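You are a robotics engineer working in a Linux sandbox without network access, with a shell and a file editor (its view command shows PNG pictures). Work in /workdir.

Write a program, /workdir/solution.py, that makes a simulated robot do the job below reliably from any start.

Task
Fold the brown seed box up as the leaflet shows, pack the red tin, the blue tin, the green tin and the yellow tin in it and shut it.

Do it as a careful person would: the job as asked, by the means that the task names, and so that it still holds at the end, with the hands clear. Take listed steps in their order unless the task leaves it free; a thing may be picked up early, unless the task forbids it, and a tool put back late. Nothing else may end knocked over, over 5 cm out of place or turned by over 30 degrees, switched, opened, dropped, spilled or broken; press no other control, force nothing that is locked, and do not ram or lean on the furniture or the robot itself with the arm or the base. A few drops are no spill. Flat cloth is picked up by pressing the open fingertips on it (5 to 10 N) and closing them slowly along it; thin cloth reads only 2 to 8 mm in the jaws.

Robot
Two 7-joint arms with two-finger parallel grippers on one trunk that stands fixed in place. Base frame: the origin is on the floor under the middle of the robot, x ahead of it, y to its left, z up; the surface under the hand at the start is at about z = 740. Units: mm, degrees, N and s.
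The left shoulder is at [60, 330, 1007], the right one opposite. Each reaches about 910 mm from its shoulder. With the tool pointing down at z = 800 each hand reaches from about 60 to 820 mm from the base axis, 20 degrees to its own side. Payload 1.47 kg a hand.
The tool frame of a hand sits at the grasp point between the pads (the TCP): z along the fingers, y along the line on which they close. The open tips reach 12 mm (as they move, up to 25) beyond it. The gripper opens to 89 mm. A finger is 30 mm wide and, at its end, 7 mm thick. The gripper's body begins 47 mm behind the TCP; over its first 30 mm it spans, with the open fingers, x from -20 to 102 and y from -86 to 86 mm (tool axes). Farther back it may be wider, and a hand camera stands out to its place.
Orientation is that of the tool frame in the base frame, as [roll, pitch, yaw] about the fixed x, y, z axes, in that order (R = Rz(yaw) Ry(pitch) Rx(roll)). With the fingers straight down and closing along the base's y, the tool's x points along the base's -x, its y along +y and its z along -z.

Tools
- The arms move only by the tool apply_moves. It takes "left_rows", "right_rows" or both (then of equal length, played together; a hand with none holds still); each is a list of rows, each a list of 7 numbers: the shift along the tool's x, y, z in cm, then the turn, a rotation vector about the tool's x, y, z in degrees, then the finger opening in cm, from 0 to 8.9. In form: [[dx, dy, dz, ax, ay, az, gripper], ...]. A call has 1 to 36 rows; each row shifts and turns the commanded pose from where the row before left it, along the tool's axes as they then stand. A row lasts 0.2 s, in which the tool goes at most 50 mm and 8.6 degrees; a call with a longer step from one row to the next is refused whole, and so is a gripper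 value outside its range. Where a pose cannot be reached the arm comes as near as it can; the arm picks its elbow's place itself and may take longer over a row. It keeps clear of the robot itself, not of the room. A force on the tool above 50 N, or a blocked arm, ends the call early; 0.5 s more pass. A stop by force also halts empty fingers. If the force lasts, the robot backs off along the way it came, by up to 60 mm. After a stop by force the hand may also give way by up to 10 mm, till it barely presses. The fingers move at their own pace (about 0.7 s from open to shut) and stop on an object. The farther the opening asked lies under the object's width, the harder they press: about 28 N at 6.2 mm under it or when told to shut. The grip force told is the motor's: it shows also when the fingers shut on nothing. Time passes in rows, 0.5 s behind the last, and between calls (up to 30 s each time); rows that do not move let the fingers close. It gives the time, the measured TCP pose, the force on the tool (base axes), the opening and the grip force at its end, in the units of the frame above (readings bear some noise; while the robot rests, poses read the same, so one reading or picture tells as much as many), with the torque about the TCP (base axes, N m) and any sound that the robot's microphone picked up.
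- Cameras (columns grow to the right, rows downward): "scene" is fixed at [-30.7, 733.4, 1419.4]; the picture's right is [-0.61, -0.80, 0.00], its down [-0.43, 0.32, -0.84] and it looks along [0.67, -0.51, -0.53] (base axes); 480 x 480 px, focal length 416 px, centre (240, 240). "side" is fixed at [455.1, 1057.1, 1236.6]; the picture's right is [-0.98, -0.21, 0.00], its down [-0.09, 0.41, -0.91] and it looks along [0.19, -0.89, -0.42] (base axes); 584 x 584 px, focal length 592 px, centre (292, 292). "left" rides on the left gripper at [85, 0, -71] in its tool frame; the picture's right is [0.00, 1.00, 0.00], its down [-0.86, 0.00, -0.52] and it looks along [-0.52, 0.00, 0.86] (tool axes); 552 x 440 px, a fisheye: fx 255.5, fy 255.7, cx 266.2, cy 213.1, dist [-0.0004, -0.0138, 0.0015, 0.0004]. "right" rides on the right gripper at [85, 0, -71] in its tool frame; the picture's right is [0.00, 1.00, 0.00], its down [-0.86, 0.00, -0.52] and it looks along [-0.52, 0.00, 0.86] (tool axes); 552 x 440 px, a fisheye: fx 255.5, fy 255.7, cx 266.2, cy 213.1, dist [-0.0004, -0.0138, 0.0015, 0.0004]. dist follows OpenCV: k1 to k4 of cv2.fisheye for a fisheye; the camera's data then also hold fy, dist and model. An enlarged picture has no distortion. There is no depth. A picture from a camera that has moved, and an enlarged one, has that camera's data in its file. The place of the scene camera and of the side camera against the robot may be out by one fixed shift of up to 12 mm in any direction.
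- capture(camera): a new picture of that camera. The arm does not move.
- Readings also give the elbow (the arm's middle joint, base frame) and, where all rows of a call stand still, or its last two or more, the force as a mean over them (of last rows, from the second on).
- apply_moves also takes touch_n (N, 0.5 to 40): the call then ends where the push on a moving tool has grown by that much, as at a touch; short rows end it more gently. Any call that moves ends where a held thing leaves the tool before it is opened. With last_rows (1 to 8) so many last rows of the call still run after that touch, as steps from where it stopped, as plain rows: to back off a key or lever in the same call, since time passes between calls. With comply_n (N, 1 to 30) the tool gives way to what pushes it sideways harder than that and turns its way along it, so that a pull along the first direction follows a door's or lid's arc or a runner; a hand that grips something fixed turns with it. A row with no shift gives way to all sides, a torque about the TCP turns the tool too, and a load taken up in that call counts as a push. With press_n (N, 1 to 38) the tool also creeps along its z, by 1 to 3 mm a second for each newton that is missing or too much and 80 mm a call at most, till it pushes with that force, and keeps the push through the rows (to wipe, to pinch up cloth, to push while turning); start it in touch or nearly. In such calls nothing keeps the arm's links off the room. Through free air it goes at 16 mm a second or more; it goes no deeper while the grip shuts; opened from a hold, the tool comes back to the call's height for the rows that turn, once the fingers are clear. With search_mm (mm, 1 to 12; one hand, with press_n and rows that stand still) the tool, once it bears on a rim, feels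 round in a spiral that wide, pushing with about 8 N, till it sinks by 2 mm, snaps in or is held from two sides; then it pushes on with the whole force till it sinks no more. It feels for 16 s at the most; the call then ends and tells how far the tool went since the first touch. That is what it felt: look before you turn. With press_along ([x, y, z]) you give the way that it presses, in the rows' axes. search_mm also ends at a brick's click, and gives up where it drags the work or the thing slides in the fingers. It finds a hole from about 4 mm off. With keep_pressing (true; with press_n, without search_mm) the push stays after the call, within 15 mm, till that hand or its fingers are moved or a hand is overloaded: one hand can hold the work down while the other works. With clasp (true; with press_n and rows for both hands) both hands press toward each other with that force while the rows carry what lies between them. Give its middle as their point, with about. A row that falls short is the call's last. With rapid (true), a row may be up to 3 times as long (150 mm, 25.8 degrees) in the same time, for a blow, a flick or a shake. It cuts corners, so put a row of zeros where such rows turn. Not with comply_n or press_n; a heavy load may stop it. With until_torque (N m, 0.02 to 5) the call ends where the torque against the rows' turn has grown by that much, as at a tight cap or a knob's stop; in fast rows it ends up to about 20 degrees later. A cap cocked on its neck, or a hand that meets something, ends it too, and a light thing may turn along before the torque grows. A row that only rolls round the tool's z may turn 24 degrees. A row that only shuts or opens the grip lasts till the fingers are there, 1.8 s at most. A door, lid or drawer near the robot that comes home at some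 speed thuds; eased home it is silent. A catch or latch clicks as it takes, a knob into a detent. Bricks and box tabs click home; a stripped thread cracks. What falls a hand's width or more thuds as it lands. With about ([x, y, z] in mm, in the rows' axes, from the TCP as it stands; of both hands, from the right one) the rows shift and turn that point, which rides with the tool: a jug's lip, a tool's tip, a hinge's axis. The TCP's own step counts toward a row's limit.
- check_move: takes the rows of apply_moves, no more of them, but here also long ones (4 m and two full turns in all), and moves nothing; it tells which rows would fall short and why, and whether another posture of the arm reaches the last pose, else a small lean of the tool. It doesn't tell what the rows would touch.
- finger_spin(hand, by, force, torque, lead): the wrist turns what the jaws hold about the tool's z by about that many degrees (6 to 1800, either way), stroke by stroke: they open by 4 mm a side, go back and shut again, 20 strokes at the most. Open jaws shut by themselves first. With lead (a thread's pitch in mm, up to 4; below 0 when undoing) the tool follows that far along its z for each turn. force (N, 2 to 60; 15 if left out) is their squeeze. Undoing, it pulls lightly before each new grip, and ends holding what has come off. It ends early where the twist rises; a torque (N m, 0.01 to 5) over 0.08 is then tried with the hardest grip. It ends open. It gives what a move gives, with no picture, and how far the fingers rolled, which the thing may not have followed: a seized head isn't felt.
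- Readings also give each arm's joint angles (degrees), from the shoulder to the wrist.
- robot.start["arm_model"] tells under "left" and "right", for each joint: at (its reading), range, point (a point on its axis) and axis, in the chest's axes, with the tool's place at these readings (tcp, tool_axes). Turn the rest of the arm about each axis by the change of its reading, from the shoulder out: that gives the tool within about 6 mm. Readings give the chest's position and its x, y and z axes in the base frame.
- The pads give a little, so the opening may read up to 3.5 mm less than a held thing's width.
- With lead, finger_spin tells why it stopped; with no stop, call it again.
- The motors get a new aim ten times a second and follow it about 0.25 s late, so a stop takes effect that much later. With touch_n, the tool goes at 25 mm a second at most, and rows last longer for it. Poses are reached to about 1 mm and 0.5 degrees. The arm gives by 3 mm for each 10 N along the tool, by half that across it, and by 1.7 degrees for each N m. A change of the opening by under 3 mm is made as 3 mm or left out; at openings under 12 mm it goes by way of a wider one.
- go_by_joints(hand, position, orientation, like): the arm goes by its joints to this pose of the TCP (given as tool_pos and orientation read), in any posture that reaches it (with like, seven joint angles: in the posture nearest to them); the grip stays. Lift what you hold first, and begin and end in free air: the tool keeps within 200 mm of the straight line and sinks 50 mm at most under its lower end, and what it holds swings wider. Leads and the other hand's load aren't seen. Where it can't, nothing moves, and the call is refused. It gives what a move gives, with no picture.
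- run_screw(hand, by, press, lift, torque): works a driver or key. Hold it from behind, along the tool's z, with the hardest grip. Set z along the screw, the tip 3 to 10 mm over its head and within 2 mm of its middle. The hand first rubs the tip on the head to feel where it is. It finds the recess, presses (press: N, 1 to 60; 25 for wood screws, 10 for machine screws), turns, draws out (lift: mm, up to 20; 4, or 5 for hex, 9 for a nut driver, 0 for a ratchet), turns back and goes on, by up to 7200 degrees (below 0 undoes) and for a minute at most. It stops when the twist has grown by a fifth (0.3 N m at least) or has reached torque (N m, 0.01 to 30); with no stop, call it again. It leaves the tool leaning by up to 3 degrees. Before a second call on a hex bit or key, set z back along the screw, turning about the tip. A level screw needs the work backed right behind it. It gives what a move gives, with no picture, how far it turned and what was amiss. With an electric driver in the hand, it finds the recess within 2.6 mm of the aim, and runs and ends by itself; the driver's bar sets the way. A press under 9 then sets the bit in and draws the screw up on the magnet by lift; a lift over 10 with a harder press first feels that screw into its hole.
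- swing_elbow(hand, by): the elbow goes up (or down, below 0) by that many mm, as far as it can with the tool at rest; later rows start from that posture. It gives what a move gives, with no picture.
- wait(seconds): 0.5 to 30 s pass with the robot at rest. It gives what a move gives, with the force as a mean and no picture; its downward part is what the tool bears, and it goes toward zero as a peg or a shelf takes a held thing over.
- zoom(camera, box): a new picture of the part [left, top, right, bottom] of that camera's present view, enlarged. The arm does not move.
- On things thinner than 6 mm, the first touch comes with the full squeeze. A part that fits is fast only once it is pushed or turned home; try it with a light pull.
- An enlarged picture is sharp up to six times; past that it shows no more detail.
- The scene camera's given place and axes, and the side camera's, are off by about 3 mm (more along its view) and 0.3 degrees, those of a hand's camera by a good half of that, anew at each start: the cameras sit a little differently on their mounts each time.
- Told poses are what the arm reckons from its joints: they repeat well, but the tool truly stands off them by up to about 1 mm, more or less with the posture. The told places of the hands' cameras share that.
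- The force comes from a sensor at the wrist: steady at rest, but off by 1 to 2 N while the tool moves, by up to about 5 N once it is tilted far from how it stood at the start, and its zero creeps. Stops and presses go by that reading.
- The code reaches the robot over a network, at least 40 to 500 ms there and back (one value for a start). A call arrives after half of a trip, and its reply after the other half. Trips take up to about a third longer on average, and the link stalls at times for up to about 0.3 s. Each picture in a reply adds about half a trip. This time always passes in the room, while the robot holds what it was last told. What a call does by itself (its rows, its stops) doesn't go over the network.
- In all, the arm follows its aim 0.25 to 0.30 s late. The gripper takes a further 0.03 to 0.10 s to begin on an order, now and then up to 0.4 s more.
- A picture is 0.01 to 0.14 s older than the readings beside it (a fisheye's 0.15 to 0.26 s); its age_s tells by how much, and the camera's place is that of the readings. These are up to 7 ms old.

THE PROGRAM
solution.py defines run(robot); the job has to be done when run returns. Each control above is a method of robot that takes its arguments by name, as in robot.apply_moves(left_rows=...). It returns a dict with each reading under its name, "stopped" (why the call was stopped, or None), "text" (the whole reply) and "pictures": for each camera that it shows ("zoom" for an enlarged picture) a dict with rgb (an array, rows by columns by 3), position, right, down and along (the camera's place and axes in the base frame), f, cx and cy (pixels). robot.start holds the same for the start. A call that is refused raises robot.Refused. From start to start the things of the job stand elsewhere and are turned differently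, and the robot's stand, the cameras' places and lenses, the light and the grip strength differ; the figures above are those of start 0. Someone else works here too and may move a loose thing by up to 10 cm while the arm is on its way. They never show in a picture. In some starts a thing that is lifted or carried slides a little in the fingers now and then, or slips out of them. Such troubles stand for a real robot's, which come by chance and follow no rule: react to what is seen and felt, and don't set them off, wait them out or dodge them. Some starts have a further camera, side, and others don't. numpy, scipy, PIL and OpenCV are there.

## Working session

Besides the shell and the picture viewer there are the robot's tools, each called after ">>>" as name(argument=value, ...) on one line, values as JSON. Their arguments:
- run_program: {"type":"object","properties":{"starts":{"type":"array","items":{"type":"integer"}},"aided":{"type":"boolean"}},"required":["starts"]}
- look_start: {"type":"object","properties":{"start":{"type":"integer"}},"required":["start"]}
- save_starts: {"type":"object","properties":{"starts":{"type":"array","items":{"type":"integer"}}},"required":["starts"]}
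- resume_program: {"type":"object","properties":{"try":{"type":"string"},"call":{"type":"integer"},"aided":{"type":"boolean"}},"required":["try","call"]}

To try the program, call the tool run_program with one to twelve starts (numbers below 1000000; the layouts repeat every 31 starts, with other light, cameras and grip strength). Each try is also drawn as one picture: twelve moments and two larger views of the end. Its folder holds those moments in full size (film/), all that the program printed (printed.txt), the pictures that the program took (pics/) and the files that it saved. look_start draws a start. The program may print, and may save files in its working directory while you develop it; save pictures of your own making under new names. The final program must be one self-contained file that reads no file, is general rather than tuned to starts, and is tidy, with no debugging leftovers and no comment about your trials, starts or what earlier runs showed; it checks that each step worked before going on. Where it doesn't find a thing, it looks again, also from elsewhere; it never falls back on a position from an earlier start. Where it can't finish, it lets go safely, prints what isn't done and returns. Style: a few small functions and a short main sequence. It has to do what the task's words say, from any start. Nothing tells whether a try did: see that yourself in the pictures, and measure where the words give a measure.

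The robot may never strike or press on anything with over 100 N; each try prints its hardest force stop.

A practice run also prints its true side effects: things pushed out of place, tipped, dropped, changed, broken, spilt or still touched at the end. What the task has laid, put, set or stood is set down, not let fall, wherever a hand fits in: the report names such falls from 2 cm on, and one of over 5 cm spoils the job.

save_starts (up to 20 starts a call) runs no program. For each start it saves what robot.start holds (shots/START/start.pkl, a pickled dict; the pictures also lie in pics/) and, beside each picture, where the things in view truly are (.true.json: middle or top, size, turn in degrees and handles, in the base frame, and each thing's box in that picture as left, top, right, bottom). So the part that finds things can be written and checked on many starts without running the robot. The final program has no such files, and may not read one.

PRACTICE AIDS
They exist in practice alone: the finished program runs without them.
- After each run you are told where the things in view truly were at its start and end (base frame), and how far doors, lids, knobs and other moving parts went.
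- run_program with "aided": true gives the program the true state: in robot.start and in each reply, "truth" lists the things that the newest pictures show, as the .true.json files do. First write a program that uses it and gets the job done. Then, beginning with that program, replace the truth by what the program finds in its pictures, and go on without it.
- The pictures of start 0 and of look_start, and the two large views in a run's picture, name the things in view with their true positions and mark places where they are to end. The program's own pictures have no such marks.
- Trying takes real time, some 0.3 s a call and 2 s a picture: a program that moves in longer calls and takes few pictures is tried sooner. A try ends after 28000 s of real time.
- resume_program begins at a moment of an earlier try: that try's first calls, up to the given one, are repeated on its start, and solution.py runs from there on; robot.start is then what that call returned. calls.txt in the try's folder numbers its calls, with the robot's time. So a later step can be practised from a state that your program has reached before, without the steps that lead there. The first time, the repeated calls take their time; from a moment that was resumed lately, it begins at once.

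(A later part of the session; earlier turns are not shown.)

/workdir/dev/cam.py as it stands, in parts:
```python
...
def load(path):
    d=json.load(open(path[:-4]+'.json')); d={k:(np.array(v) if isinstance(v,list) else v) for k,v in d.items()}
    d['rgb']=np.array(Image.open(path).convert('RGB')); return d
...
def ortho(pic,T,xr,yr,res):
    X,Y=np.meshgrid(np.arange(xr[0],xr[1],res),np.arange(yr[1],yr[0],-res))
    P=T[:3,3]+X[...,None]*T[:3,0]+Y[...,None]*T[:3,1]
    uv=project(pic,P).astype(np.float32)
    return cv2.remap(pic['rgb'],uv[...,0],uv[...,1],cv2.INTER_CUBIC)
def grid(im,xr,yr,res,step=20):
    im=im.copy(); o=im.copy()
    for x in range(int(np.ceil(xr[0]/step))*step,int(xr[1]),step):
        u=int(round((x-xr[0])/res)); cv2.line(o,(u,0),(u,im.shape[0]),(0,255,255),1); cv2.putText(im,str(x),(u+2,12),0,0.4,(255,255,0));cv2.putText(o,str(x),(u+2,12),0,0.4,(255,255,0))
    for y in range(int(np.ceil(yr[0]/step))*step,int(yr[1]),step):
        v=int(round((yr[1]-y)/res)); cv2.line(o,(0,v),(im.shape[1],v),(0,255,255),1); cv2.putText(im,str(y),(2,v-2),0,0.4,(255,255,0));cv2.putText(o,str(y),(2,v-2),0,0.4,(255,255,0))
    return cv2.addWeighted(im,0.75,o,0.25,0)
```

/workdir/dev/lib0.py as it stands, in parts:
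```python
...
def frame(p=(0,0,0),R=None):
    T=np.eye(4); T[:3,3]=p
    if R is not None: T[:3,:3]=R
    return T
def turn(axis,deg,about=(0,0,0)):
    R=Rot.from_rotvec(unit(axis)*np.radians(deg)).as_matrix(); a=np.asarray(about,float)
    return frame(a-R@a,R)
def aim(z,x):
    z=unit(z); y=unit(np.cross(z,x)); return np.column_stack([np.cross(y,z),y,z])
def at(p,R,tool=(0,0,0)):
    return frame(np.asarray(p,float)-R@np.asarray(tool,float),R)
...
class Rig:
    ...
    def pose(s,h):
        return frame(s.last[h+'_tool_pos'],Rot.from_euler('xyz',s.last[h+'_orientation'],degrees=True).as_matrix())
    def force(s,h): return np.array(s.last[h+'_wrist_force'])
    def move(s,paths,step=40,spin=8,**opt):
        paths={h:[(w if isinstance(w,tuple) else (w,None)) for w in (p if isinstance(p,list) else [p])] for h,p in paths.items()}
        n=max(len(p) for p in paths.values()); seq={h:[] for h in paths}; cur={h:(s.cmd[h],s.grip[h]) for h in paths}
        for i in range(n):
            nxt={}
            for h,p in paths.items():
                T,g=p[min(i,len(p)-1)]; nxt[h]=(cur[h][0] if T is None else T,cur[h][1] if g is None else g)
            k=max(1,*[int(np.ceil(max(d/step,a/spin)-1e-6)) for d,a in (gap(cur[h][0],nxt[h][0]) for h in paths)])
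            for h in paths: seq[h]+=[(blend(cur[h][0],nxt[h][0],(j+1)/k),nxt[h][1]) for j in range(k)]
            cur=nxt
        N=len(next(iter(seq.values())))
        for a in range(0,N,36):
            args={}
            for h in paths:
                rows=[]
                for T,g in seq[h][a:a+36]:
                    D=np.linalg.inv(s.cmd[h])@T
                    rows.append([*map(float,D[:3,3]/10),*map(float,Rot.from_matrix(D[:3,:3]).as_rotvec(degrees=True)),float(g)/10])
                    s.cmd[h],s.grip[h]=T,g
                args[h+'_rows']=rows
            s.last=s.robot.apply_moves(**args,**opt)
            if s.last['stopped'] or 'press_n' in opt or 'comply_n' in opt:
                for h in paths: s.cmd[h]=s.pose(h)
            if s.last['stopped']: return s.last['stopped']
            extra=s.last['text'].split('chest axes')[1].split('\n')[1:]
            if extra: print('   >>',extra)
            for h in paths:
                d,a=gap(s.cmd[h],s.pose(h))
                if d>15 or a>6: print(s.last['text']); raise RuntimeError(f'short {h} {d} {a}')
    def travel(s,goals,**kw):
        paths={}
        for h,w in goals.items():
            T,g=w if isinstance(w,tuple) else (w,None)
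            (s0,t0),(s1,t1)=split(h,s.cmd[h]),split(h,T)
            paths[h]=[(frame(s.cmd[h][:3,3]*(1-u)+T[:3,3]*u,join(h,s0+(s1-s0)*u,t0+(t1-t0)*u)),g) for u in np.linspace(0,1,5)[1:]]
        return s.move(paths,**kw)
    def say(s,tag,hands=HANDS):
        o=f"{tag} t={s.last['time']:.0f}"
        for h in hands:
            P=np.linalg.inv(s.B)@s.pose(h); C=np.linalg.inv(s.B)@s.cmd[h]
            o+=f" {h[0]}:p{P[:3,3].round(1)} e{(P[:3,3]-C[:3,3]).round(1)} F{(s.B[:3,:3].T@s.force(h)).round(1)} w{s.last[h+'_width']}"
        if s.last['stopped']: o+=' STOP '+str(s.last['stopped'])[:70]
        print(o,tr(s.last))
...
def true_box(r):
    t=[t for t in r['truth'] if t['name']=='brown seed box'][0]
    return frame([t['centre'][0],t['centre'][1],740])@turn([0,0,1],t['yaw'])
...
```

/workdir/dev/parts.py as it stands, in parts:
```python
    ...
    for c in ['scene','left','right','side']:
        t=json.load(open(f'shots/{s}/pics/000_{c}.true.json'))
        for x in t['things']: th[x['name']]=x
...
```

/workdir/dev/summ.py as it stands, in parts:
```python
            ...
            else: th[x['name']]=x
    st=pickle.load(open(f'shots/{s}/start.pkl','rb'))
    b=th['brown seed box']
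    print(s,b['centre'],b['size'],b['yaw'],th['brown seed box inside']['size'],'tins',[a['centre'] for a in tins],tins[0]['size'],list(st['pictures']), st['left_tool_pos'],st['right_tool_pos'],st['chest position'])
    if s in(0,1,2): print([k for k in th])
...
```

>>> resume_program(try="009_start3", call=4, aided=true)

```text
start 3: the program ran to its end; ended at 26 s after 11 calls; force stops 0; side effects: swap box is still touched; picture: runs/010_start3/film.png
truly, at the start (base frame, mm): brown seed box middle [503.0, 223.0, 741.0], turned 4.0 degrees; tin middle [447.0, -123.0, 758.0], turned -89.0 degrees; brown seed box inside top [503.0, 225.0, 743.0], turned 4.0 degrees; tin middle [466.0, -205.0, 758.0], turned -80.0 degrees; tin middle [529.0, -104.0, 758.0], turned -71.0 degrees; tin middle [548.0, -186.0, 758.0], turned -62.0 degrees; brown seed box left side middle [400.0, 216.0, 741.0], turned to 0.0 degrees (shut 90.0, open 0.0); brown seed box left front ear middle [407.0, 116.0, 741.0], turned to -0.0 degrees (shut 90.0, open 0.0); brown seed box front wall middle [510.0, 125.0, 741.0], turned to -0.0 degrees (shut 90.0, open 0.0); brown seed box left back ear middle [393.0, 313.0, 741.0], turned to 0.0 degrees (shut 90.0, open 0.0); brown seed box wall top middle [512.0, 101.0, 741.0], turned to -0.0 degrees (shut 90.0, open 0.0); brown seed box inner wall middle [514.0, 76.0, 741.0], turned to 0.0 degrees (shut 90.0, open 0.0); brown seed box back wall middle [495.0, 321.0, 741.0], turned to -0.0 degrees (shut 90.0, open 0.0); tin board middle [498.0, -154.0, 745.0], turned -77.0 degrees; brown seed box right side middle [606.0, 231.0, 741.0], turned to 0.0 degrees (shut 90.0, open 0.0); brown seed box right front ear middle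 [613.0, 131.0, 741.0], turned to -0.0 degrees (shut 90.0, open 0.0)
truly, at the end (base frame, mm): brown seed box middle [506.0, 226.0, 741.0], turned 4.0 degrees; tin middle [447.0, -123.0, 758.0], turned -89.0 degrees; brown seed box inside top [506.0, 228.0, 743.0], turned 4.0 degrees; tin middle [466.0, -205.0, 758.0], turned -80.0 degrees; tin middle [529.0, -104.0, 758.0], turned -71.0 degrees; tin middle [548.0, -186.0, 758.0], turned -62.0 degrees; brown seed box front wall middle [513.0, 128.0, 742.0], turned to 0.0 degrees (shut 90.0, open 0.0); brown seed box left side middle [403.0, 218.0, 741.0], turned to -0.0 degrees (shut 90.0, open 0.0); brown seed box wall top middle [515.0, 104.0, 742.0], turned to -0.0 degrees (shut 90.0, open 0.0); brown seed box left back ear middle [396.0, 316.0, 742.0], turned to 0.0 degrees (shut 90.0, open 0.0); brown seed box right front ear middle [616.0, 134.0, 742.0], turned to 0.0 degrees (shut 90.0, open 0.0); brown seed box right side middle [609.0, 234.0, 742.0], turned to 0.0 degrees (shut 90.0, open 0.0); brown seed box inner wall middle [517.0, 79.0, 742.0], turned to -0.0 degrees (shut 90.0, open 0.0); brown seed box left front ear middle [411.0, 118.0, 742.0], turned to 0.0 degrees (shut 90.0, open 0.0); brown seed box back wall middle [498.0, 324.0, 741.0], turned to 0.0 degrees (shut 90.0, open 0.0); brown seed box left lid wing middle [398.0, 413.0, 742.0], turned to 0.0 degrees (shut 90.0, open 0.0)
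truly, parts that move: brown seed box left side turns from 90 (shut) to 0 (open) degrees: 0 at the start, 0 to 0 on the way, -0 at the end; brown seed box left front ear turns from 90 (shut) to 0 (open) degrees: -0 at the start, -0 to -0 on the way, 0 at the end; brown seed box front wall turns from 90 (shut) to 0 (open) degrees: -0 at the start, -0 to -0 on the way, 0 at the end; brown seed box left back ear turns from 90 (shut) to 0 (open) degrees: 0 at the start, 0 to 0 on the way, 0 at the end; brown seed box wall top turns from 90 (shut) to 0 (open) degrees: -0 at the start, -0 to -0 on the way, -0 at the end; brown seed box inner wall turns from 90 (shut) to 0 (open) degrees: 0 at the start, 0 to 0 on the way, -0 at the end; brown seed box back wall turns from 90 (shut) to 0 (open) degrees: -0 at the start, -0 to -0 on the way, 0 at the end; brown seed box right side turns from 90 (shut) to 0 (open) degrees: 0 at the start, 0 to 0 on the way, 0 at the end
up t=11 l:p[-133.7   40.1   24.7] e[-0.7  0.1 -0.5] F[ 0.   0.5 -0.1] w0.0 box[505, 226, 741],4,0
edge t=13 l:p[-126.3   40.    26.9] e[0. 0. 0.] F[-3.1  0.4  5.1] w0.0 r:p[ 31.  -50.7  25.9] e[0.1 0.1 0.1] F[-5.  -4.8 19.7] w0.0 box[505, 226, 741],4,0
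lift t=15 l:p[-124.8   39.9   27.7] e[0. 0. 0.] F[ 0.1 -0.1  0.1] w0.0 box[506, 226, 741],4,0
lift t=16 l:p[-119.8   40.4   31.3] e[0. 0. 0.] F[ 0.   0.2 -0.3] w0.0 box[506, 226, 741],4,0
lift t=17 l:p[-114.6   40.4   34.4] e[0. 0. 0.] F[-0.1  0.1  0. ] w0.0 box[506, 226, 741],4,0
lift t=18 l:p[-109.9   40.5   36.9] e[0. 0. 0.] F[-0.2  0.1  0. ] w0.0 box[506, 226, 741],4,0
lift t=19 l:p[-104.7   40.2   40.6] e[0. 0. 0.] F[ 0.2 -0.  -0.1] w0.0 box[506, 226, 741],4,0
lift t=21 l:p[-99.5  40.   43.3] e[0. 0. 0.] F[ 0.6 -0.   0.2] w0.0 box[506, 226, 741],4,0
lift t=22 l:p[-94.4  40.2  46. ] e[0. 0. 0.] F[-0.2  0.   0.1] w0.0 box[506, 226, 741],4,0
lift t=23 l:p[-89.4  40.2  48.8] e[0. 0. 0.] F[ 0.1 -0.  -0.1] w0.0 box[506, 226, 741],4,0
free t=26 l:p[-135.4   40.3   50.1] e[-0.4  0.3  0.9] F[-0.  -0.1  0.4] w0.0 r:p[ 31.4 -50.4  25.9] e[0.4 0.4 0.1] F[-4.3 -4.1 19.4] w0.0 box[506, 226, 741],4,0
```

```bash
cd /workdir
cat > dev/e1.py <<'E'
def run(robot):
    g=Rig(robot); B=g.B=true_box(robot.start)
    def probe(tag,R,w,pt):
        g.move({'left':frame([0,0,30])@g.cmd['left']})
        g.travel({'left':(B@at([-127,40,30],R,pt),w)})
        g.move({'left':[B@at([-127,40,5],R,pt),B@at([-127,40,.6],R,pt),None]},step=10); g.say(tag,['left'])
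        for x in (-123,-122,-121,-120):
            g.move({'left':[B@at([x,40,.6],R,pt),None,None]},step=1); g.say(f' x{x}',['left'])
        for z in (3,6,10):
            g.move({'left':[B@at([-120+z*z/80,40,z],R,pt),None,None]},step=1); g.say(f' z{z}',['left'])
        g.move({'left':[B@at([-130,40,10],R,pt),None,None]},step=5); g.say(' free',['left'])
    probe('outer',aim([0,0,-1],[0,-1,0]),0,[0,-7,24.2])
    probe('narrow',aim([0,0,-1],[-1,-0.01,0]),0,[-15,0,24.2])
    probe('inner',aim([0.1,0,-1],[0,-1,0]),30,[0,15,24.9])
E
cat dev/lib0.py dev/e1.py > solution.py; python3 -c "
import sys; sys.path.insert(0,'dev')
from lib0 import *
print(aim([0.1,0,-1],[0,-1,0]))"
```

```text
[[ 0.         -0.99503719  0.09950372]
 [-1.         -0.          0.        ]
 [ 0.         -0.09950372 -0.99503719]]
```

>>> resume_program(try="009_start3", call=4, aided=true)

```text
start 3: the program ran to its end; ended at 62 s after 33 calls; force stops 0; side effects: swap box is still touched; picture: runs/011_start3/film.png
truly, at the start (base frame, mm): brown seed box middle [503.0, 223.0, 741.0], turned 4.0 degrees; tin middle [447.0, -123.0, 758.0], turned -89.0 degrees; brown seed box inside top [503.0, 225.0, 743.0], turned 4.0 degrees; tin middle [466.0, -205.0, 758.0], turned -80.0 degrees; tin middle [529.0, -104.0, 758.0], turned -71.0 degrees; tin middle [548.0, -186.0, 758.0], turned -62.0 degrees; brown seed box left side middle [400.0, 216.0, 741.0], turned to 0.0 degrees (shut 90.0, open 0.0); brown seed box left front ear middle [407.0, 116.0, 741.0], turned to -0.0 degrees (shut 90.0, open 0.0); brown seed box front wall middle [510.0, 125.0, 741.0], turned to -0.0 degrees (shut 90.0, open 0.0); brown seed box left back ear middle [393.0, 313.0, 741.0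], turned to 0.0 degrees (shut 90.0, open 0.0); brown seed box wall top middle [512.0, 101.0, 741.0], turned to -0.0 degrees (shut 90.0, open 0.0); brown seed box inner wall middle [514.0, 76.0, 741.0], turned to 0.0 degrees (shut 90.0, open 0.0); brown seed box back wall middle [495.0, 321.0, 741.0], turned to -0.0 degrees (shut 90.0, open 0.0); tin board middle [498.0, -154.0, 745.0], turned -77.0 degrees; brown seed box right side middle [606.0, 231.0, 741.0], turned to 0.0 degrees (shut 90.0, open 0.0); brown seed box right front ear middle [613.0, 131.0, 741.0], turned to -0.0 degrees (shut 90.0, open 0.0)
truly, at the end (base frame, mm): brown seed box middle [507.0, 227.0, 741.0], turned 4.0 degrees; tin middle [447.0, -123.0, 758.0], turned -89.0 degrees; brown seed box inside top [507.0, 229.0, 743.0], turned 4.0 degrees; tin middle [466.0, -205.0, 758.0], turned -80.0 degrees; tin middle [529.0, -104.0, 758.0], turned -71.0 degrees; tin middle [548.0, -186.0, 758.0], turned -62.0 degrees; brown seed box left side middle [404.0, 220.0, 741.0], turned to -0.0 degrees (shut 90.0, open 0.0); brown seed box front wall middle [514.0, 129.0, 742.0], turned to 0.0 degrees (shut 90.0, open 0.0); brown seed box left back ear middle [397.0, 317.0, 742.0], turned to 0.0 degrees (shut 90.0, open 0.0); brown seed box wall top middle [516.0, 104.0, 742.0], turned to -0.0 degrees (shut 90.0, open 0.0); brown seed box right front ear middle [617.0, 134.0, 742.0], turned to 0.0 degrees (shut 90.0, open 0.0); brown seed box right side middle [610.0, 235.0, 742.0], turned to 0.0 degrees (shut 90.0, open 0.0); brown seed box inner wall middle [518.0, 80.0, 742.0], turned to -0.0 degrees (shut 90.0, open 0.0); brown seed box back wall middle [500.0, 325.0, 741.0], turned to 0.0 degrees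 (shut 90.0, open 0.0); brown seed box left front ear middle [411.0, 119.0, 742.0], turned to 0.0 degrees (shut 90.0, open 0.0); brown seed box left lid wing middle [400.0, 414.0, 742.0], turned to 0.0 degrees (shut 90.0, open 0.0)
truly, parts that move: brown seed box left side turns from 90 (shut) to 0 (open) degrees: 0 at the start, 0 to 2.2 on the way, -0 at the end; brown seed box left front ear turns from 90 (shut) to 0 (open) degrees: -0 at the start, -0 to -0 on the way, 0 at the end; brown seed box front wall turns from 90 (shut) to 0 (open) degrees: -0 at the start, -0 to -0 on the way, 0 at the end; brown seed box left back ear turns from 90 (shut) to 0 (open) degrees: 0 at the start, 0 to 0 on the way, 0 at the end; brown seed box wall top turns from 90 (shut) to 0 (open) degrees: -0 at the start, -0 to -0 on the way, -0 at the end; brown seed box inner wall turns from 90 (shut) to 0 (open) degrees: 0 at the start, 0 to 0 on the way, -0 at the end; brown seed box back wall turns from 90 (shut) to 0 (open) degrees: -0 at the start, -0 to -0 on the way, 0 at the end; brown seed box right side turns from 90 (shut) to 0 (open) degrees: 0 at the start, 0 to 0 on the way, 0 at the end
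4.8] e[-0.8  0.5  0. ] F[-0.4  0.3  0.6] w0.0 box[506, 226, 741],4,0
 x-121 t=18 l:p[-129.1   40.5   25.9] e[-1.1  0.5  1.1] F[-2.9  0.5  4. ] w0.0 box[506, 226, 741],4,0
 x-120 t=19 l:p[-127.8   40.3   26.8] e[-0.8  0.3  2. ] F[-2.7  0.2  4.2] w0.0 box[506, 226, 741],4,0
 z3 t=21 l:p[-128.    40.2   27.3] e[-1.1  0.2  0.1] F[0.2 0.3 0.3] w0.0 box[506, 226, 741],4,0
 z6 t=23 l:p[-127.    40.2   30.6] e[-0.5  0.2  0.4] F[-0.2  0.1 -0.2] w0.0 box[506, 226, 741],4,0
 z10 t=25 l:p[-125.5   40.3   34.3] e[0.3 0.3 0.1] F[-0.1  0.3 -0.2] w0.0 box[506, 226, 741],4,0
 free t=26 l:p[-137.6   40.1   34.8] e[-0.6  0.1  0.6] F[ 0.2  0.3 -0.2] w0.0 box[506, 226, 741],4,0
narrow t=32 l:p[-142.4   40.    25.8] e[-0.4  0.2  1. ] F[0.  0.2 0.1] w0.0 box[506, 226, 741],4,0
 x-123 t=34 l:p[-138.6   40.3   25.8] e[-0.6  0.4  1. ] F[0.2 0.2 0. ] w0.0 box[506, 226, 741],4,0
 x-122 t=35 l:p[-138.2   40.4   25.3] e[-1.2  0.6  0.5] F[-2.5  0.1  0. ] w0.0 box[506, 227, 741],4,0
 x-121 t=36 l:p[-138.1   40.4   25.4] e[-2.1  0.6  0.6] F[-2.4  0.4  0.1] w0.0 box[506, 227, 741],4,0
 x-120 t=37 l:p[-137.9   40.5   25.2] e[-2.9  0.7  0.4] F[-5.1  1.4  2. ] w0.0 box[506, 227, 741],4,0
 z3 t=39 l:p[-137.6   40.9   26.8] e[-2.7  1.  -0.4] F[-3.9  1.  -0.9] w0.0 box[506, 227, 741],4,0 LS=2
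 z6 t=41 l:p[-134.5   40.1   31.2] e[0.  0.2 1. ] F[ 0.1 -0.1  0. ] w0.0 box[507, 227, 741],4,0 LS=1
 z10 t=43 l:p[-134.    40.7   35.3] e[-0.2  0.9  1.1] F[ 0.   0.  -0.2] w0.0 box[507, 227, 741],4,0 LS=1
 free t=44 l:p[-145.1   40.2   35. ] e[-0.1  0.4  0.8] F[0.3 0.1 0.1] w0.0 box[507, 227, 741],4,0 LS=1
inner t=50 l:p[-114.1   40.    28. ] e[ 0.5 -0.   1.1] F[ 0.2 -0.2  0.1] w30.0 box[507, 227, 741],4,0 LS=1
 x-123 t=52 l:p[-110.3   40.3   28.1] e[0.3 0.3 1.2] F[0.  0.2 0.2] w30.0 box[507, 227, 741],4,0 LS=1
 x-122 t=53 l:p[-109.8   40.3   28.1] e[-0.2  0.3  1.2] F[-0.7  0.   0. ] w30.0 box[507, 227, 741],4,0 LS=1
 x-121 t=54 l:p[-108.    40.3   29.4] e[0.5 0.3 2.5] F[-1.7 -0.1  2.9] w30.4 box[507, 227, 741],4,0
 x-120 t=55 l:p[-107.9   40.3   29.2] e[-0.3  0.3  2.3] F[-2.8  0.4  4.8] w30.4 box[507, 227, 741],4,0
 z3 t=57 l:p[-107.3   40.2   30. ] e[0.2 0.2 0.7] F[ 0.1 -0.   0.1] w30.0 box[507, 227, 741],4,0
 z6 t=59 l:p[-107.    39.9   33.5] e[ 0.1 -0.1  1.2] F[ 0.2  0.1 -0.2] w30.0 box[507, 227, 741],4,0
 z10 t=61 l:p[-106.1   40.1   37.2] e[0.2 0.1 0.9] F[ 0.1  0.2 -0.2] w30.0 box[507, 227, 741],4,0
 free t=62 l:p[-117.8   40.4   37.7] e[-0.2  0.4  1.4] F[ 0.4 -0.  -0.4] w30.0 box[507, 227, 741],4,0
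```

```bash
cd /workdir
cat > dev/e1.py <<'E'
def ang(r,n): return [t['now'] for t in r['truth'] if t['name']=='brown seed box '+n][0]
def run(robot):
    g=Rig(robot); B=g.B=true_box(robot.start)
    R=aim([0,0,-1],[-1,-0.01,0]); pt=[-15,0,24.2]
    g.move({'left':frame([0,0,30])@g.cmd['left']})
    g.travel({'left':(B@at([-127,40,30],R,pt),0)})
    for d in (5,8):
        g.move({'left':[B@at([-127,40,5],R,pt),B@at([-127,40,-.5],R,pt),None]},step=10); g.say('down',['left'])
        g.move({'left':[B@at([-123+d,40,-.5],R,pt),None,None]},step=2); g.say(f' push',['left'])
        L=41.5-d
        g.move({'left':[B@at([-81.5-L*np.cos(a),40,-.5+(L+2)*np.sin(a)],R,pt) for a in np.radians([10,20,30])]+[None,None]}); g.say(' arc',['left'])
        if ang(g.last,'left side')>10: break
        g.move({'left':B@at([-127,40,20],R,pt)})
    else: return
    for x in (-110,-100,-92,-85,-78,-70):
        g.move({'left':[B@at([x,40,25],R,pt),None,None]},step=4); g.say(f'x{x}',['left'])
        if x>-105: g.move({'left':[B@at([x-20,40,25],R,pt),None,None]},step=8); g.say('free',['left'])
    g.last=robot.wait(seconds=10); g.say('wait')
E
cat dev/lib0.py dev/e1.py > solution.py
```

```text
(no output)
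```

>>> resume_program(try="009_start3", call=4, aided=true)

```text
start 3: the program ran to its end; ended at 26 s after 10 calls; force stops 0; side effects: swap box is still touched; picture: runs/012_start3/film.png
truly, at the start (base frame, mm): brown seed box middle [503.0, 223.0, 741.0], turned 4.0 degrees; tin middle [447.0, -123.0, 758.0], turned -89.0 degrees; brown seed box inside top [503.0, 225.0, 743.0], turned 4.0 degrees; tin middle [466.0, -205.0, 758.0], turned -80.0 degrees; tin middle [529.0, -104.0, 758.0], turned -71.0 degrees; tin middle [548.0, -186.0, 758.0], turned -62.0 degrees; brown seed box left side middle [400.0, 216.0, 741.0], turned to 0.0 degrees (shut 90.0, open 0.0); brown seed box left front ear middle [407.0, 116.0, 741.0], turned to -0.0 degrees (shut 90.0, open 0.0); brown seed box front wall middle [510.0, 125.0, 741.0], turned to -0.0 degrees (shut 90.0, open 0.0); brown seed box left back ear middle [393.0, 313.0, 741.0], turned to 0.0 degrees (shut 90.0, open 0.0); brown seed box wall top middle [512.0, 101.0, 741.0], turned to -0.0 degrees (shut 90.0, open 0.0); brown seed box inner wall middle [514.0, 76.0, 741.0], turned to 0.0 degrees (shut 90.0, open 0.0); brown seed box back wall middle [495.0, 321.0, 741.0], turned to -0.0 degrees (shut 90.0, open 0.0); tin board middle [498.0, -154.0, 745.0], turned -77.0 degrees; brown seed box right side middle [606.0, 231.0, 741.0], turned to 0.0 degrees (shut 90.0, open 0.0); brown seed box right front ear middle [613.0, 131.0, 741.0], turned to -0.0 degrees (shut 90.0, open 0.0)
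truly, at the end (base frame, mm): brown seed box middle [510.0, 228.0, 741.0], turned 3.0 degrees; tin middle [447.0, -123.0, 758.0], turned -89.0 degrees; brown seed box inside top [509.0, 229.0, 743.0], turned 3.0 degrees; tin middle [466.0, -205.0, 758.0], turned -80.0 degrees; tin middle [529.0, -104.0, 758.0], turned -71.0 degrees; tin middle [548.0, -186.0, 758.0], turned -62.0 degrees; brown seed box front wall middle [515.0, 129.0, 742.0], turned to 0.0 degrees (shut 90.0, open 0.0); brown seed box left side middle [407.0, 222.0, 741.0], turned to -0.0 degrees (shut 90.0, open 0.0); brown seed box wall top middle [516.0, 105.0, 742.0], turned to -0.0 degrees (shut 90.0, open 0.0); brown seed box left back ear middle [402.0, 320.0, 742.0], turned to 0.0 degrees (shut 90.0, open 0.0); brown seed box right front ear middle [618.0, 133.0, 742.0], turned to 0.0 degrees (shut 90.0, open 0.0); brown seed box right side middle [613.0, 233.0, 742.0], turned to 0.0 degrees (shut 90.0, open 0.0); brown seed box inner wall middle [517.0, 80.0, 742.0], turned to -0.0 degrees (shut 90.0, open 0.0); brown seed box left front ear middle [412.0, 122.0, 742.0], turned to 0.0 degrees (shut 90.0, open 0.0); brown seed box back wall middle [504.0, 326.0, 741.0], turned to 0.0 degrees (shut 90.0, open 0.0); brown seed box right back ear middle [607.0, 331.0, 742.0], turned to 0.0 degrees (shut 90.0, open 0.0)
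truly, parts that move: brown seed box left side turns from 90 (shut) to 0 (open) degrees: 0 at the start, 0 to 0.2 on the way, -0 at the end; brown seed box left front ear turns from 90 (shut) to 0 (open) degrees: -0 at the start, -0 to -0 on the way, 0 at the end; brown seed box front wall turns from 90 (shut) to 0 (open) degrees: -0 at the start, -0 to -0 on the way, 0 at the end; brown seed box left back ear turns from 90 (shut) to 0 (open) degrees: 0 at the start, 0 to 0 on the way, 0 at the end; brown seed box wall top turns from 90 (shut) to 0 (open) degrees: -0 at the start, -0 to -0 on the way, -0 at the end; brown seed box inner wall turns from 90 (shut) to 0 (open) degrees: 0 at the start, 0 to 0 on the way, -0 at the end; brown seed box back wall turns from 90 (shut) to 0 (open) degrees: -0 at the start, -0 to -0 on the way, 0 at the end; brown seed box right side turns from 90 (shut) to 0 (open) degrees: 0 at the start, 0 to 0 on the way, 0 at the end
down t=16 l:p[-142.1   40.    24.4] e[-0.1  0.2  0.7] F[0.2 0.8 2.8] w0.0 box[506, 226, 741],4,0
 push t=18 l:p[-136.8   40.6   24.6] e[-3.8  0.8  0.9] F[-8.9 -0.1  7.4] w0.0 box[507, 227, 741],4,0
 arc t=19 l:p[-128.3   40.6   43.4] e[-0.2  0.8  0.4] F[ 0.4 -0.   0.2] w0.0 box[508, 227, 741],4,0
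down t=21 l:p[-142.4   40.4   24.4] e[-0.4  0.6  0.7] F[0.1 1.1 2.5] w0.0 box[508, 227, 741],4,0
 push t=24 l:p[-135.6   40.7   24.5] e[-5.6  0.8  0.8] F[-12.    0.6   9.8] w0.0 box[508, 227, 741],4,0
 arc t=25 l:p[-126.1   40.5   41.5] e[-0.6  0.6  0. ] F[ 0.   0.2 -0.1] w0.0 box[510, 228, 741],3,0
```

```bash
cd /workdir && cat >> dev/lib0.py <<'E'
def ang(r,n): return ([t['now'] for t in r['truth'] if t['name']=='brown seed box '+n]+[None])[0]
E
cat > dev/e1.py <<'E'
def run(robot):
    import sys; sys.stdout=open('log.txt','w',buffering=1)
    g=Rig(robot); B=g.B=true_box(robot.start)
    def st(pt):
        P=np.linalg.inv(B)@g.pose('left')@[*pt,1]; F=B[:3,:3].T@g.force('left')
        return P,F,f"({P[0]:.1f},{P[2]:.1f}|{F[0]:.1f},{F[2]:.1f}|{ang(g.last,'left side')})"
    def probe(tag,R,w,pt):
        g.move({'left':frame([0,0,30])@g.cmd['left']})
        g.travel({'left':(B@at([-127,20,30],R,pt),w)})
        g.move({'left':[B@at([-127,20,5],R,pt),B@at([-127,20,-.5],R,pt),None,None]},step=10)
        P,F,s=st(pt); print(tag,s); z=P[2]
        g.move({'left':B@at([-127,20,z+.2],R,pt)})
        x=-124; o=''
        while x<-112:
            x+=1.5; g.move({'left':[B@at([x,20,z+.2],R,pt),None,None]}); P,F,s=st(pt); o+=s
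            if F[0]<-3.5: break
        print('  in',o); o=''
        for dz in (1,2,3,4,6,8):
            g.move({'left':[B@at([x+dz*dz/80,20,z+dz],R,pt),None,None]}); P,F,s=st(pt); o+=s
            if F[0]>-0.5: break
        print('  up',o)
        g.move({'left':[B@at([-130,20,10],R,pt),None,None]},step=5); print('  free',ang(g.last,'left side'))
    probe('narrow0',aim([0,0,-1],[-1,-0.01,0]),0,[-15,0,24.2])
    probe('narrow+2',aim([0.035,0,-1],[-1,-0.01,0]),0,[-15,0,24.2])
    probe('narrow-5',aim([-0.09,0,-1],[-1,-0.01,0]),0,[-15,0,24.2])
    probe('corner',aim([0,0,-1],[-1,-1,0]),0,[-15,-7,24.2])
    probe('outer0',aim([0,0,-1],[0,-1,0]),0,[0,-7,24.2])
    probe('inner0',aim([0.0,0,-1],[0,-1,0]),30,[0,15,24.9]) if 0 else 0
    probe('inner+8',aim([0.14,0,-1],[0,-1,0]),30,[0,15,24.9])
    probe('inner+4',aim([0.07,0,-1],[0,-1,0]),60,[0,30,21])
E
cat dev/lib0.py dev/e1.py > solution.py
```

```text
(no output)
```

>>> resume_program(try="009_start3", call=4, aided=true)

```text
start 3: the program ran to its end; ended at 140 s after 101 calls; force stops 1, the hardest at 50 N; side effects: swap box is still touched; picture: runs/013_start3/film.png
truly, at the start (base frame, mm): brown seed box middle [503.0, 223.0, 741.0], turned 4.0 degrees; tin middle [447.0, -123.0, 758.0], turned -89.0 degrees; brown seed box inside top [503.0, 225.0, 743.0], turned 4.0 degrees; tin middle [466.0, -205.0, 758.0], turned -80.0 degrees; tin middle [529.0, -104.0, 758.0], turned -71.0 degrees; tin middle [548.0, -186.0, 758.0], turned -62.0 degrees; brown seed box left side middle [400.0, 216.0, 741.0], turned to 0.0 degrees (shut 90.0, open 0.0); brown seed box left front ear middle [407.0, 116.0, 741.0], turned to -0.0 degrees (shut 90.0, open 0.0); brown seed box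 front wall middle [510.0, 125.0, 741.0], turned to -0.0 degrees (shut 90.0, open 0.0); brown seed box left back ear middle [393.0, 313.0, 741.0], turned to 0.0 degrees (shut 90.0, open 0.0); brown seed box wall top middle [512.0, 101.0, 741.0], turned to -0.0 degrees (shut 90.0, open 0.0); brown seed box inner wall middle [514.0, 76.0, 741.0], turned to 0.0 degrees (shut 90.0, open 0.0); brown seed box back wall middle [495.0, 321.0, 741.0], turned to -0.0 degrees (shut 90.0, open 0.0); tin board middle [498.0, -154.0, 745.0], turned -77.0 degrees; brown seed box right side middle [606.0, 231.0, 741.0], turned to 0.0 degrees (shut 90.0, open 0.0); brown seed box right front ear middle [613.0, 131.0, 741.0], turned to -0.0 degrees (shut 90.0, open 0.0)
truly, at the end (base frame, mm): brown seed box middle [517.0, 226.0, 741.0], turned 3.0 degrees; tin middle [447.0, -123.0, 758.0], turned -89.0 degrees; brown seed box inside top [517.0, 228.0, 743.0], turned 3.0 degrees; tin middle [466.0, -205.0, 758.0], turned -80.0 degrees; tin middle [529.0, -104.0, 758.0], turned -71.0 degrees; tin middle [548.0, -186.0, 758.0], turned -62.0 degrees; brown seed box left side middle [414.0, 221.0, 742.0], turned to 1.4 degrees (shut 90.0, open 0.0); brown seed box front wall middle [521.0, 128.0, 742.0], turned to 0.0 degrees (shut 90.0, open 0.0); brown seed box wall top middle [523.0, 103.0, 742.0], turned to -0.0 degrees (shut 90.0, open 0.0); brown seed box left back ear middle [409.0, 319.0, 742.0], turned to 0.0 degrees (shut 90.0, open 0.0); brown seed box right side middle [620.0, 231.0, 742.0], turned to 0.0 degrees (shut 90.0, open 0.0); brown seed box right front ear middle [624.0, 131.0, 742.0], turned to 0.0 degrees (shut 90.0, open 0.0); brown seed box inner wall middle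 [524.0, 79.0, 742.0], turned to -0.0 degrees (shut 90.0, open 0.0); brown seed box left front ear middle [419.0, 121.0, 742.0], turned to 0.0 degrees (shut 90.0, open 0.0); brown seed box back wall middle [512.0, 324.0, 741.0], turned to -0.0 degrees (shut 90.0, open 0.0); brown seed box right back ear middle [615.0, 328.0, 742.0], turned to 0.0 degrees (shut 90.0, open 0.0)
truly, parts that move: brown seed box left side turns from 90 (shut) to 0 (open) degrees: 0 at the start, 0 to 3.6 on the way, 1.4 at the end; brown seed box left front ear turns from 90 (shut) to 0 (open) degrees: -0 at the start, -0 to -0 on the way, 0 at the end; brown seed box front wall turns from 90 (shut) to 0 (open) degrees: -0 at the start, -0 to -0 on the way, 0 at the end; brown seed box left back ear turns from 90 (shut) to 0 (open) degrees: 0 at the start, 0 to 0 on the way, 0 at the end; brown seed box wall top turns from 90 (shut) to 0 (open) degrees: -0 at the start, -0 to -0 on the way, -0 at the end; brown seed box inner wall turns from 90 (shut) to 0 (open) degrees: 0 at the start, 0 to 0 on the way, -0 at the end; brown seed box back wall turns from 90 (shut) to 0 (open) degrees: -0 at the start, -0 to -0 on the way, -0 at the end; brown seed box right side turns from 90 (shut) to 0 (open) degrees: 0 at the start, 0 to 0 on the way, 0 at the end
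```

```bash
cd /workdir && cat $(ls -d runs/* | tail -1)/log.txt
```

```text
narrow0 (-126.8,0.3|0.3,2.1|0.0)
  in (-123.6,0.1|-2.1,0.1|0.0)(-123.3,0.1|-3.9,1.1|-0.0)
  up (-123.2,0.5|-3.6,0.1|0.5)(-123.3,1.0|-3.5,-0.1|1.1)(-123.0,2.3|-3.1,-0.9|2.6)(-123.0,3.6|-3.3,-0.9|3.6)(-120.7,6.8|0.0,0.0|1.1)
  free 1.1
narrow+2 (-127.5,1.2|-0.3,1.0|1.1)
   >> ['stops so far: 1, the hardest at 50 N']
   >> ['stops so far: 1, the hardest at 50 N']
   >> ['stops so far: 1, the hardest at 50 N']
   >> ['stops so far: 1, the hardest at 50 N']
   >> ['stops so far: 1, the hardest at 50 N']
   >> ['stops so far: 1, the hardest at 50 N']
   >> ['stops so far: 1, the hardest at 50 N']
   >> ['stops so far: 1, the hardest at 50 N']
   >> ['stops so far: 1, the hardest at 50 N']
  in (-122.9,1.2|-0.1,0.0|1.1)(-121.3,1.1|-2.3,-0.1|0.7)(-120.3,1.3|-2.6,0.0|0.5)(-118.7,1.1|-2.7,0.2|0.2)(-117.5,1.0|-2.9,0.4|0.1)(-116.3,1.1|-2.9,0.3|-0.0)(-113.9,1.1|-2.7,0.3|-0.0)(-112.5,1.2|-4.2,3.1|-0.0)
   >> ['stops so far: 1, the hardest at 50 N']
   >> ['stops so far: 1, the hardest at 50 N']
   >> ['stops so far: 1, the hardest at 50 N']
  up (-111.9,1.4|-2.3,0.3|0.1)(-111.9,2.2|-0.6,0.0|1.4)(-112.1,3.5|-0.3,0.0|1.4)
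   >> ['stops so far: 1, the hardest at 50 N']
  free 1.4
   >> ['stops so far: 1, the hardest at 50 N']
   >> ['stops so far: 1, the hardest at 50 N']
   >> ['stops so far: 1, the hardest at 50 N']
narrow-5 (-127.0,0.2|-0.9,5.1|1.4)
   >> ['stops so far: 1, the hardest at 50 N']
   >> ['stops so far: 1, the hardest at 50 N']
   >> ['stops so far: 1, the hardest at 50 N']
   >> ['stops so far: 1, the hardest at 50 N']
   >> ['stops so far: 1, the hardest at 50 N']
   >> ['stops so far: 1, the hardest at 50 N']
   >> ['stops so far: 1, the hardest at 50 N']
   >> ['stops so far: 1, the hardest at 50 N']
   >> ['stops so far: 1, the hardest at 50 N']
  in (-123.0,0.2|-1.4,3.3|1.4)(-121.6,0.0|-2.4,3.8|1.4)(-120.4,0.1|-2.6,4.3|1.4)(-118.6,0.1|-2.6,4.5|1.4)(-117.1,0.2|-2.5,4.2|1.4)(-115.5,0.2|-2.4,3.7|1.4)(-113.4,0.1|-2.4,3.5|1.4)(-113.0,0.2|-2.3,3.6|1.4)
   >> ['stops so far: 1, the hardest at 50 N']
   >> ['stops so far: 1, the hardest at 50 N']
  up (-112.7,0.3|-2.4,0.5|1.3)(-112.4,1.3|-0.1,-0.4|1.4)
   >> ['stops so far: 1, the hardest at 50 N']
  free 1.4
   >> ['stops so far: 1, the hardest at 50 N']
   >> ['stops so far: 1, the hardest at 50 N']
   >> ['stops so far: 1, the hardest at 50 N']
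corner (-127.3,0.2|-1.3,5.6|1.4)
   >> ['stops so far: 1, the hardest at 50 N']
   >> ['stops so far: 1, the hardest at 50 N']
   >> ['stops so far: 1, the hardest at 50 N']
   >> ['stops so far: 1, the hardest at 50 N']
   >> ['stops so far: 1, the hardest at 50 N']
   >> ['stops so far: 1, the hardest at 50 N']
   >> ['stops so far: 1, the hardest at 50 N']
   >> ['stops so far: 1, the hardest at 50 N']
   >> ['stops so far: 1, the hardest at 50 N']
  in (-123.0,0.2|-2.4,3.5|1.4)(-121.2,0.3|-2.2,3.2|1.4)(-120.1,0.2|-2.3,3.2|1.4)(-118.3,0.2|-2.4,3.7|1.4)(-117.1,0.3|-2.6,4.0|1.4)(-115.4,0.2|-2.6,4.2|1.4)(-113.9,0.2|-2.6,4.0|1.4)(-112.0,0.4|-2.3,3.4|1.4)
   >> ['stops so far: 1, the hardest at 50 N']
  up (-112.0,0.4|-0.1,-0.2|1.4)
   >> ['stops so far: 1, the hardest at 50 N']
  free 1.4
   >> ['stops so far: 1, the hardest at 50 N']
   >> ['stops so far: 1, the hardest at 50 N']
   >> ['stops so far: 1, the hardest at 50 N']
outer0 (-126.1,0.3|-0.3,3.2|1.4)
   >> ['stops so far: 1, the hardest at 50 N']
   >> ['stops so far: 1, the hardest at 50 N']
   >> ['stops so far: 1, the hardest at 50 N']
   >> ['stops so far: 1, the hardest at 50 N']
   >> ['stops so far: 1, the hardest at 50 N']
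   >> ['stops so far: 1, the hardest at 50 N']
   >> ['stops so far: 1, the hardest at 50 N']
   >> ['stops so far: 1, the hardest at 50 N']
   >> ['stops so far: 1, the hardest at 50 N']
  in (-122.4,0.2|-0.3,-0.1|1.4)(-120.2,0.1|-0.2,0.1|1.4)(-119.4,0.4|-0.2,-0.2|1.4)(-117.6,0.3|-0.1,-0.2|1.4)(-116.6,0.2|-0.4,-0.1|1.4)(-114.3,0.1|-0.4,0.0|1.4)(-113.5,0.2|-0.3,0.5|1.4)(-112.1,0.2|-1.1,0.2|1.4)
   >> ['stops so far: 1, the hardest at 50 N']
  up (-112.0,1.0|-0.4,-0.4|1.5)
   >> ['stops so far: 1, the hardest at 50 N']
  free 1.4
   >> ['stops so far: 1, the hardest at 50 N']
   >> ['stops so far: 1, the hardest at 50 N']
   >> ['stops so far: 1, the hardest at 50 N']
inner+8 (-126.6,0.9|-0.3,3.9|1.4)
   >> ['stops so far: 1, the hardest at 50 N']
   >> ['stops so far: 1, the hardest at 50 N']
   >> ['stops so far: 1, the hardest at 50 N']
   >> ['stops so far: 1, the hardest at 50 N']
   >> ['stops so far: 1, the hardest at 50 N']
   >> ['stops so far: 1, the hardest at 50 N']
   >> ['stops so far: 1, the hardest at 50 N']
   >> ['stops so far: 1, the hardest at 50 N']
   >> ['stops so far: 1, the hardest at 50 N']
  in (-122.6,0.7|-0.2,-0.2|1.4)(-120.7,0.6|-0.1,-0.2|1.4)(-119.7,0.8|0.1,-0.1|1.4)(-117.7,0.7|0.2,-0.5|1.4)(-116.9,0.5|0.0,-0.3|1.4)(-114.8,0.9|-0.2,-0.7|1.4)(-112.8,1.0|-0.1,-0.3|1.4)(-112.0,0.8|-0.9,-0.5|1.2)
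   >> ['stops so far: 1, the hardest at 50 N']
   >> ['stops so far: 1, the hardest at 50 N']
   >> ['stops so far: 1, the hardest at 50 N']
  up (-112.0,0.8|-0.8,-0.6|1.2)(-112.1,2.7|-1.1,-0.3|1.7)(-111.8,3.4|0.0,-0.6|1.4)
   >> ['stops so far: 1, the hardest at 50 N']
  free 1.4
   >> ['stops so far: 1, the hardest at 50 N']
   >> ['stops so far: 1, the hardest at 50 N']
   >> ['stops so far: 1, the hardest at 50 N']
inner+4 (-127.3,0.4|-0.6,2.3|1.4)
   >> ['stops so far: 1, the hardest at 50 N']
   >> ['stops so far: 1, the hardest at 50 N']
   >> ['stops so far: 1, the hardest at 50 N']
   >> ['stops so far: 1, the hardest at 50 N']
   >> ['stops so far: 1, the hardest at 50 N']
   >> ['stops so far: 1, the hardest at 50 N']
   >> ['stops so far: 1, the hardest at 50 N']
   >> ['stops so far: 1, the hardest at 50 N']
   >> ['stops so far: 1, the hardest at 50 N']
  in (-121.9,0.6|0.0,-0.1|1.4)(-121.0,0.5|-0.2,-0.5|1.4)(-118.9,0.5|-0.2,-0.5|1.4)(-118.1,0.8|-0.2,-0.6|1.4)(-115.8,0.8|-0.2,-0.5|1.4)(-115.0,0.5|-0.1,-0.6|1.4)(-113.1,0.7|0.1,-0.4|1.4)(-112.3,0.6|-0.2,-0.3|1.3)
   >> ['stops so far: 1, the hardest at 50 N']
  up (-112.3,0.6|-0.2,-0.4|1.3)
   >> ['stops so far: 1, the hardest at 50 N']
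  free 1.4
```

```bash
cd /workdir
python3 - <<'E'
s=open('dev/lib0.py').read()
s=s.replace("if extra: print('   >>',extra)","extra=[e for e in extra if 'stops so far' not in e]\n            if extra: print('   >>',extra)")
s=s.replace("            if s.last['stopped']: return s.last['stopped']\n","            if s.last['stopped'] and 'as was asked' not in s.last['stopped']: print('!! STOP',s.last['stopped'])\n            if s.last['stopped']: return s.last['stopped']\n")
open('dev/lib0.py','w').write(s)
E
cat > dev/layouts.py <<'E'
import sys,pickle; sys.path.insert(0,'dev')
from cam import *; from lib0 import frame,turn
# picture: right = -y, up = +x
T=frame([0,0,740])@turn([0,0,1],-90)
ims=[]
for s in range(31):
    st=pickle.load(open(f'shots/{s}/start.pkl','rb'))
    im=grid(ortho(st['pictures']['left'],T,(-700,400),(250,950),3),(-700,400),(250,950),3,100)
    cv2.putText(im,str(s),(320,220),0,0.8,(255,255,255),2); ims.append(im)
ims+=[ims[0]*0]*4
Image.fromarray(np.vstack([np.hstack(ims[i*5:i*5+5]) for i in range(7)])).save('view/a.png')
for s in range(31):
    for c in ['scene','left','right','side']:
        t=[x for x in json.load(open(f'shots/{s}/pics/000_{c}.true.json'))['things'] if x['name']=='leaflet']
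        if t: print(s,t[0]); break
E
python3 dev/layouts.py
```

```text
(no output)
```

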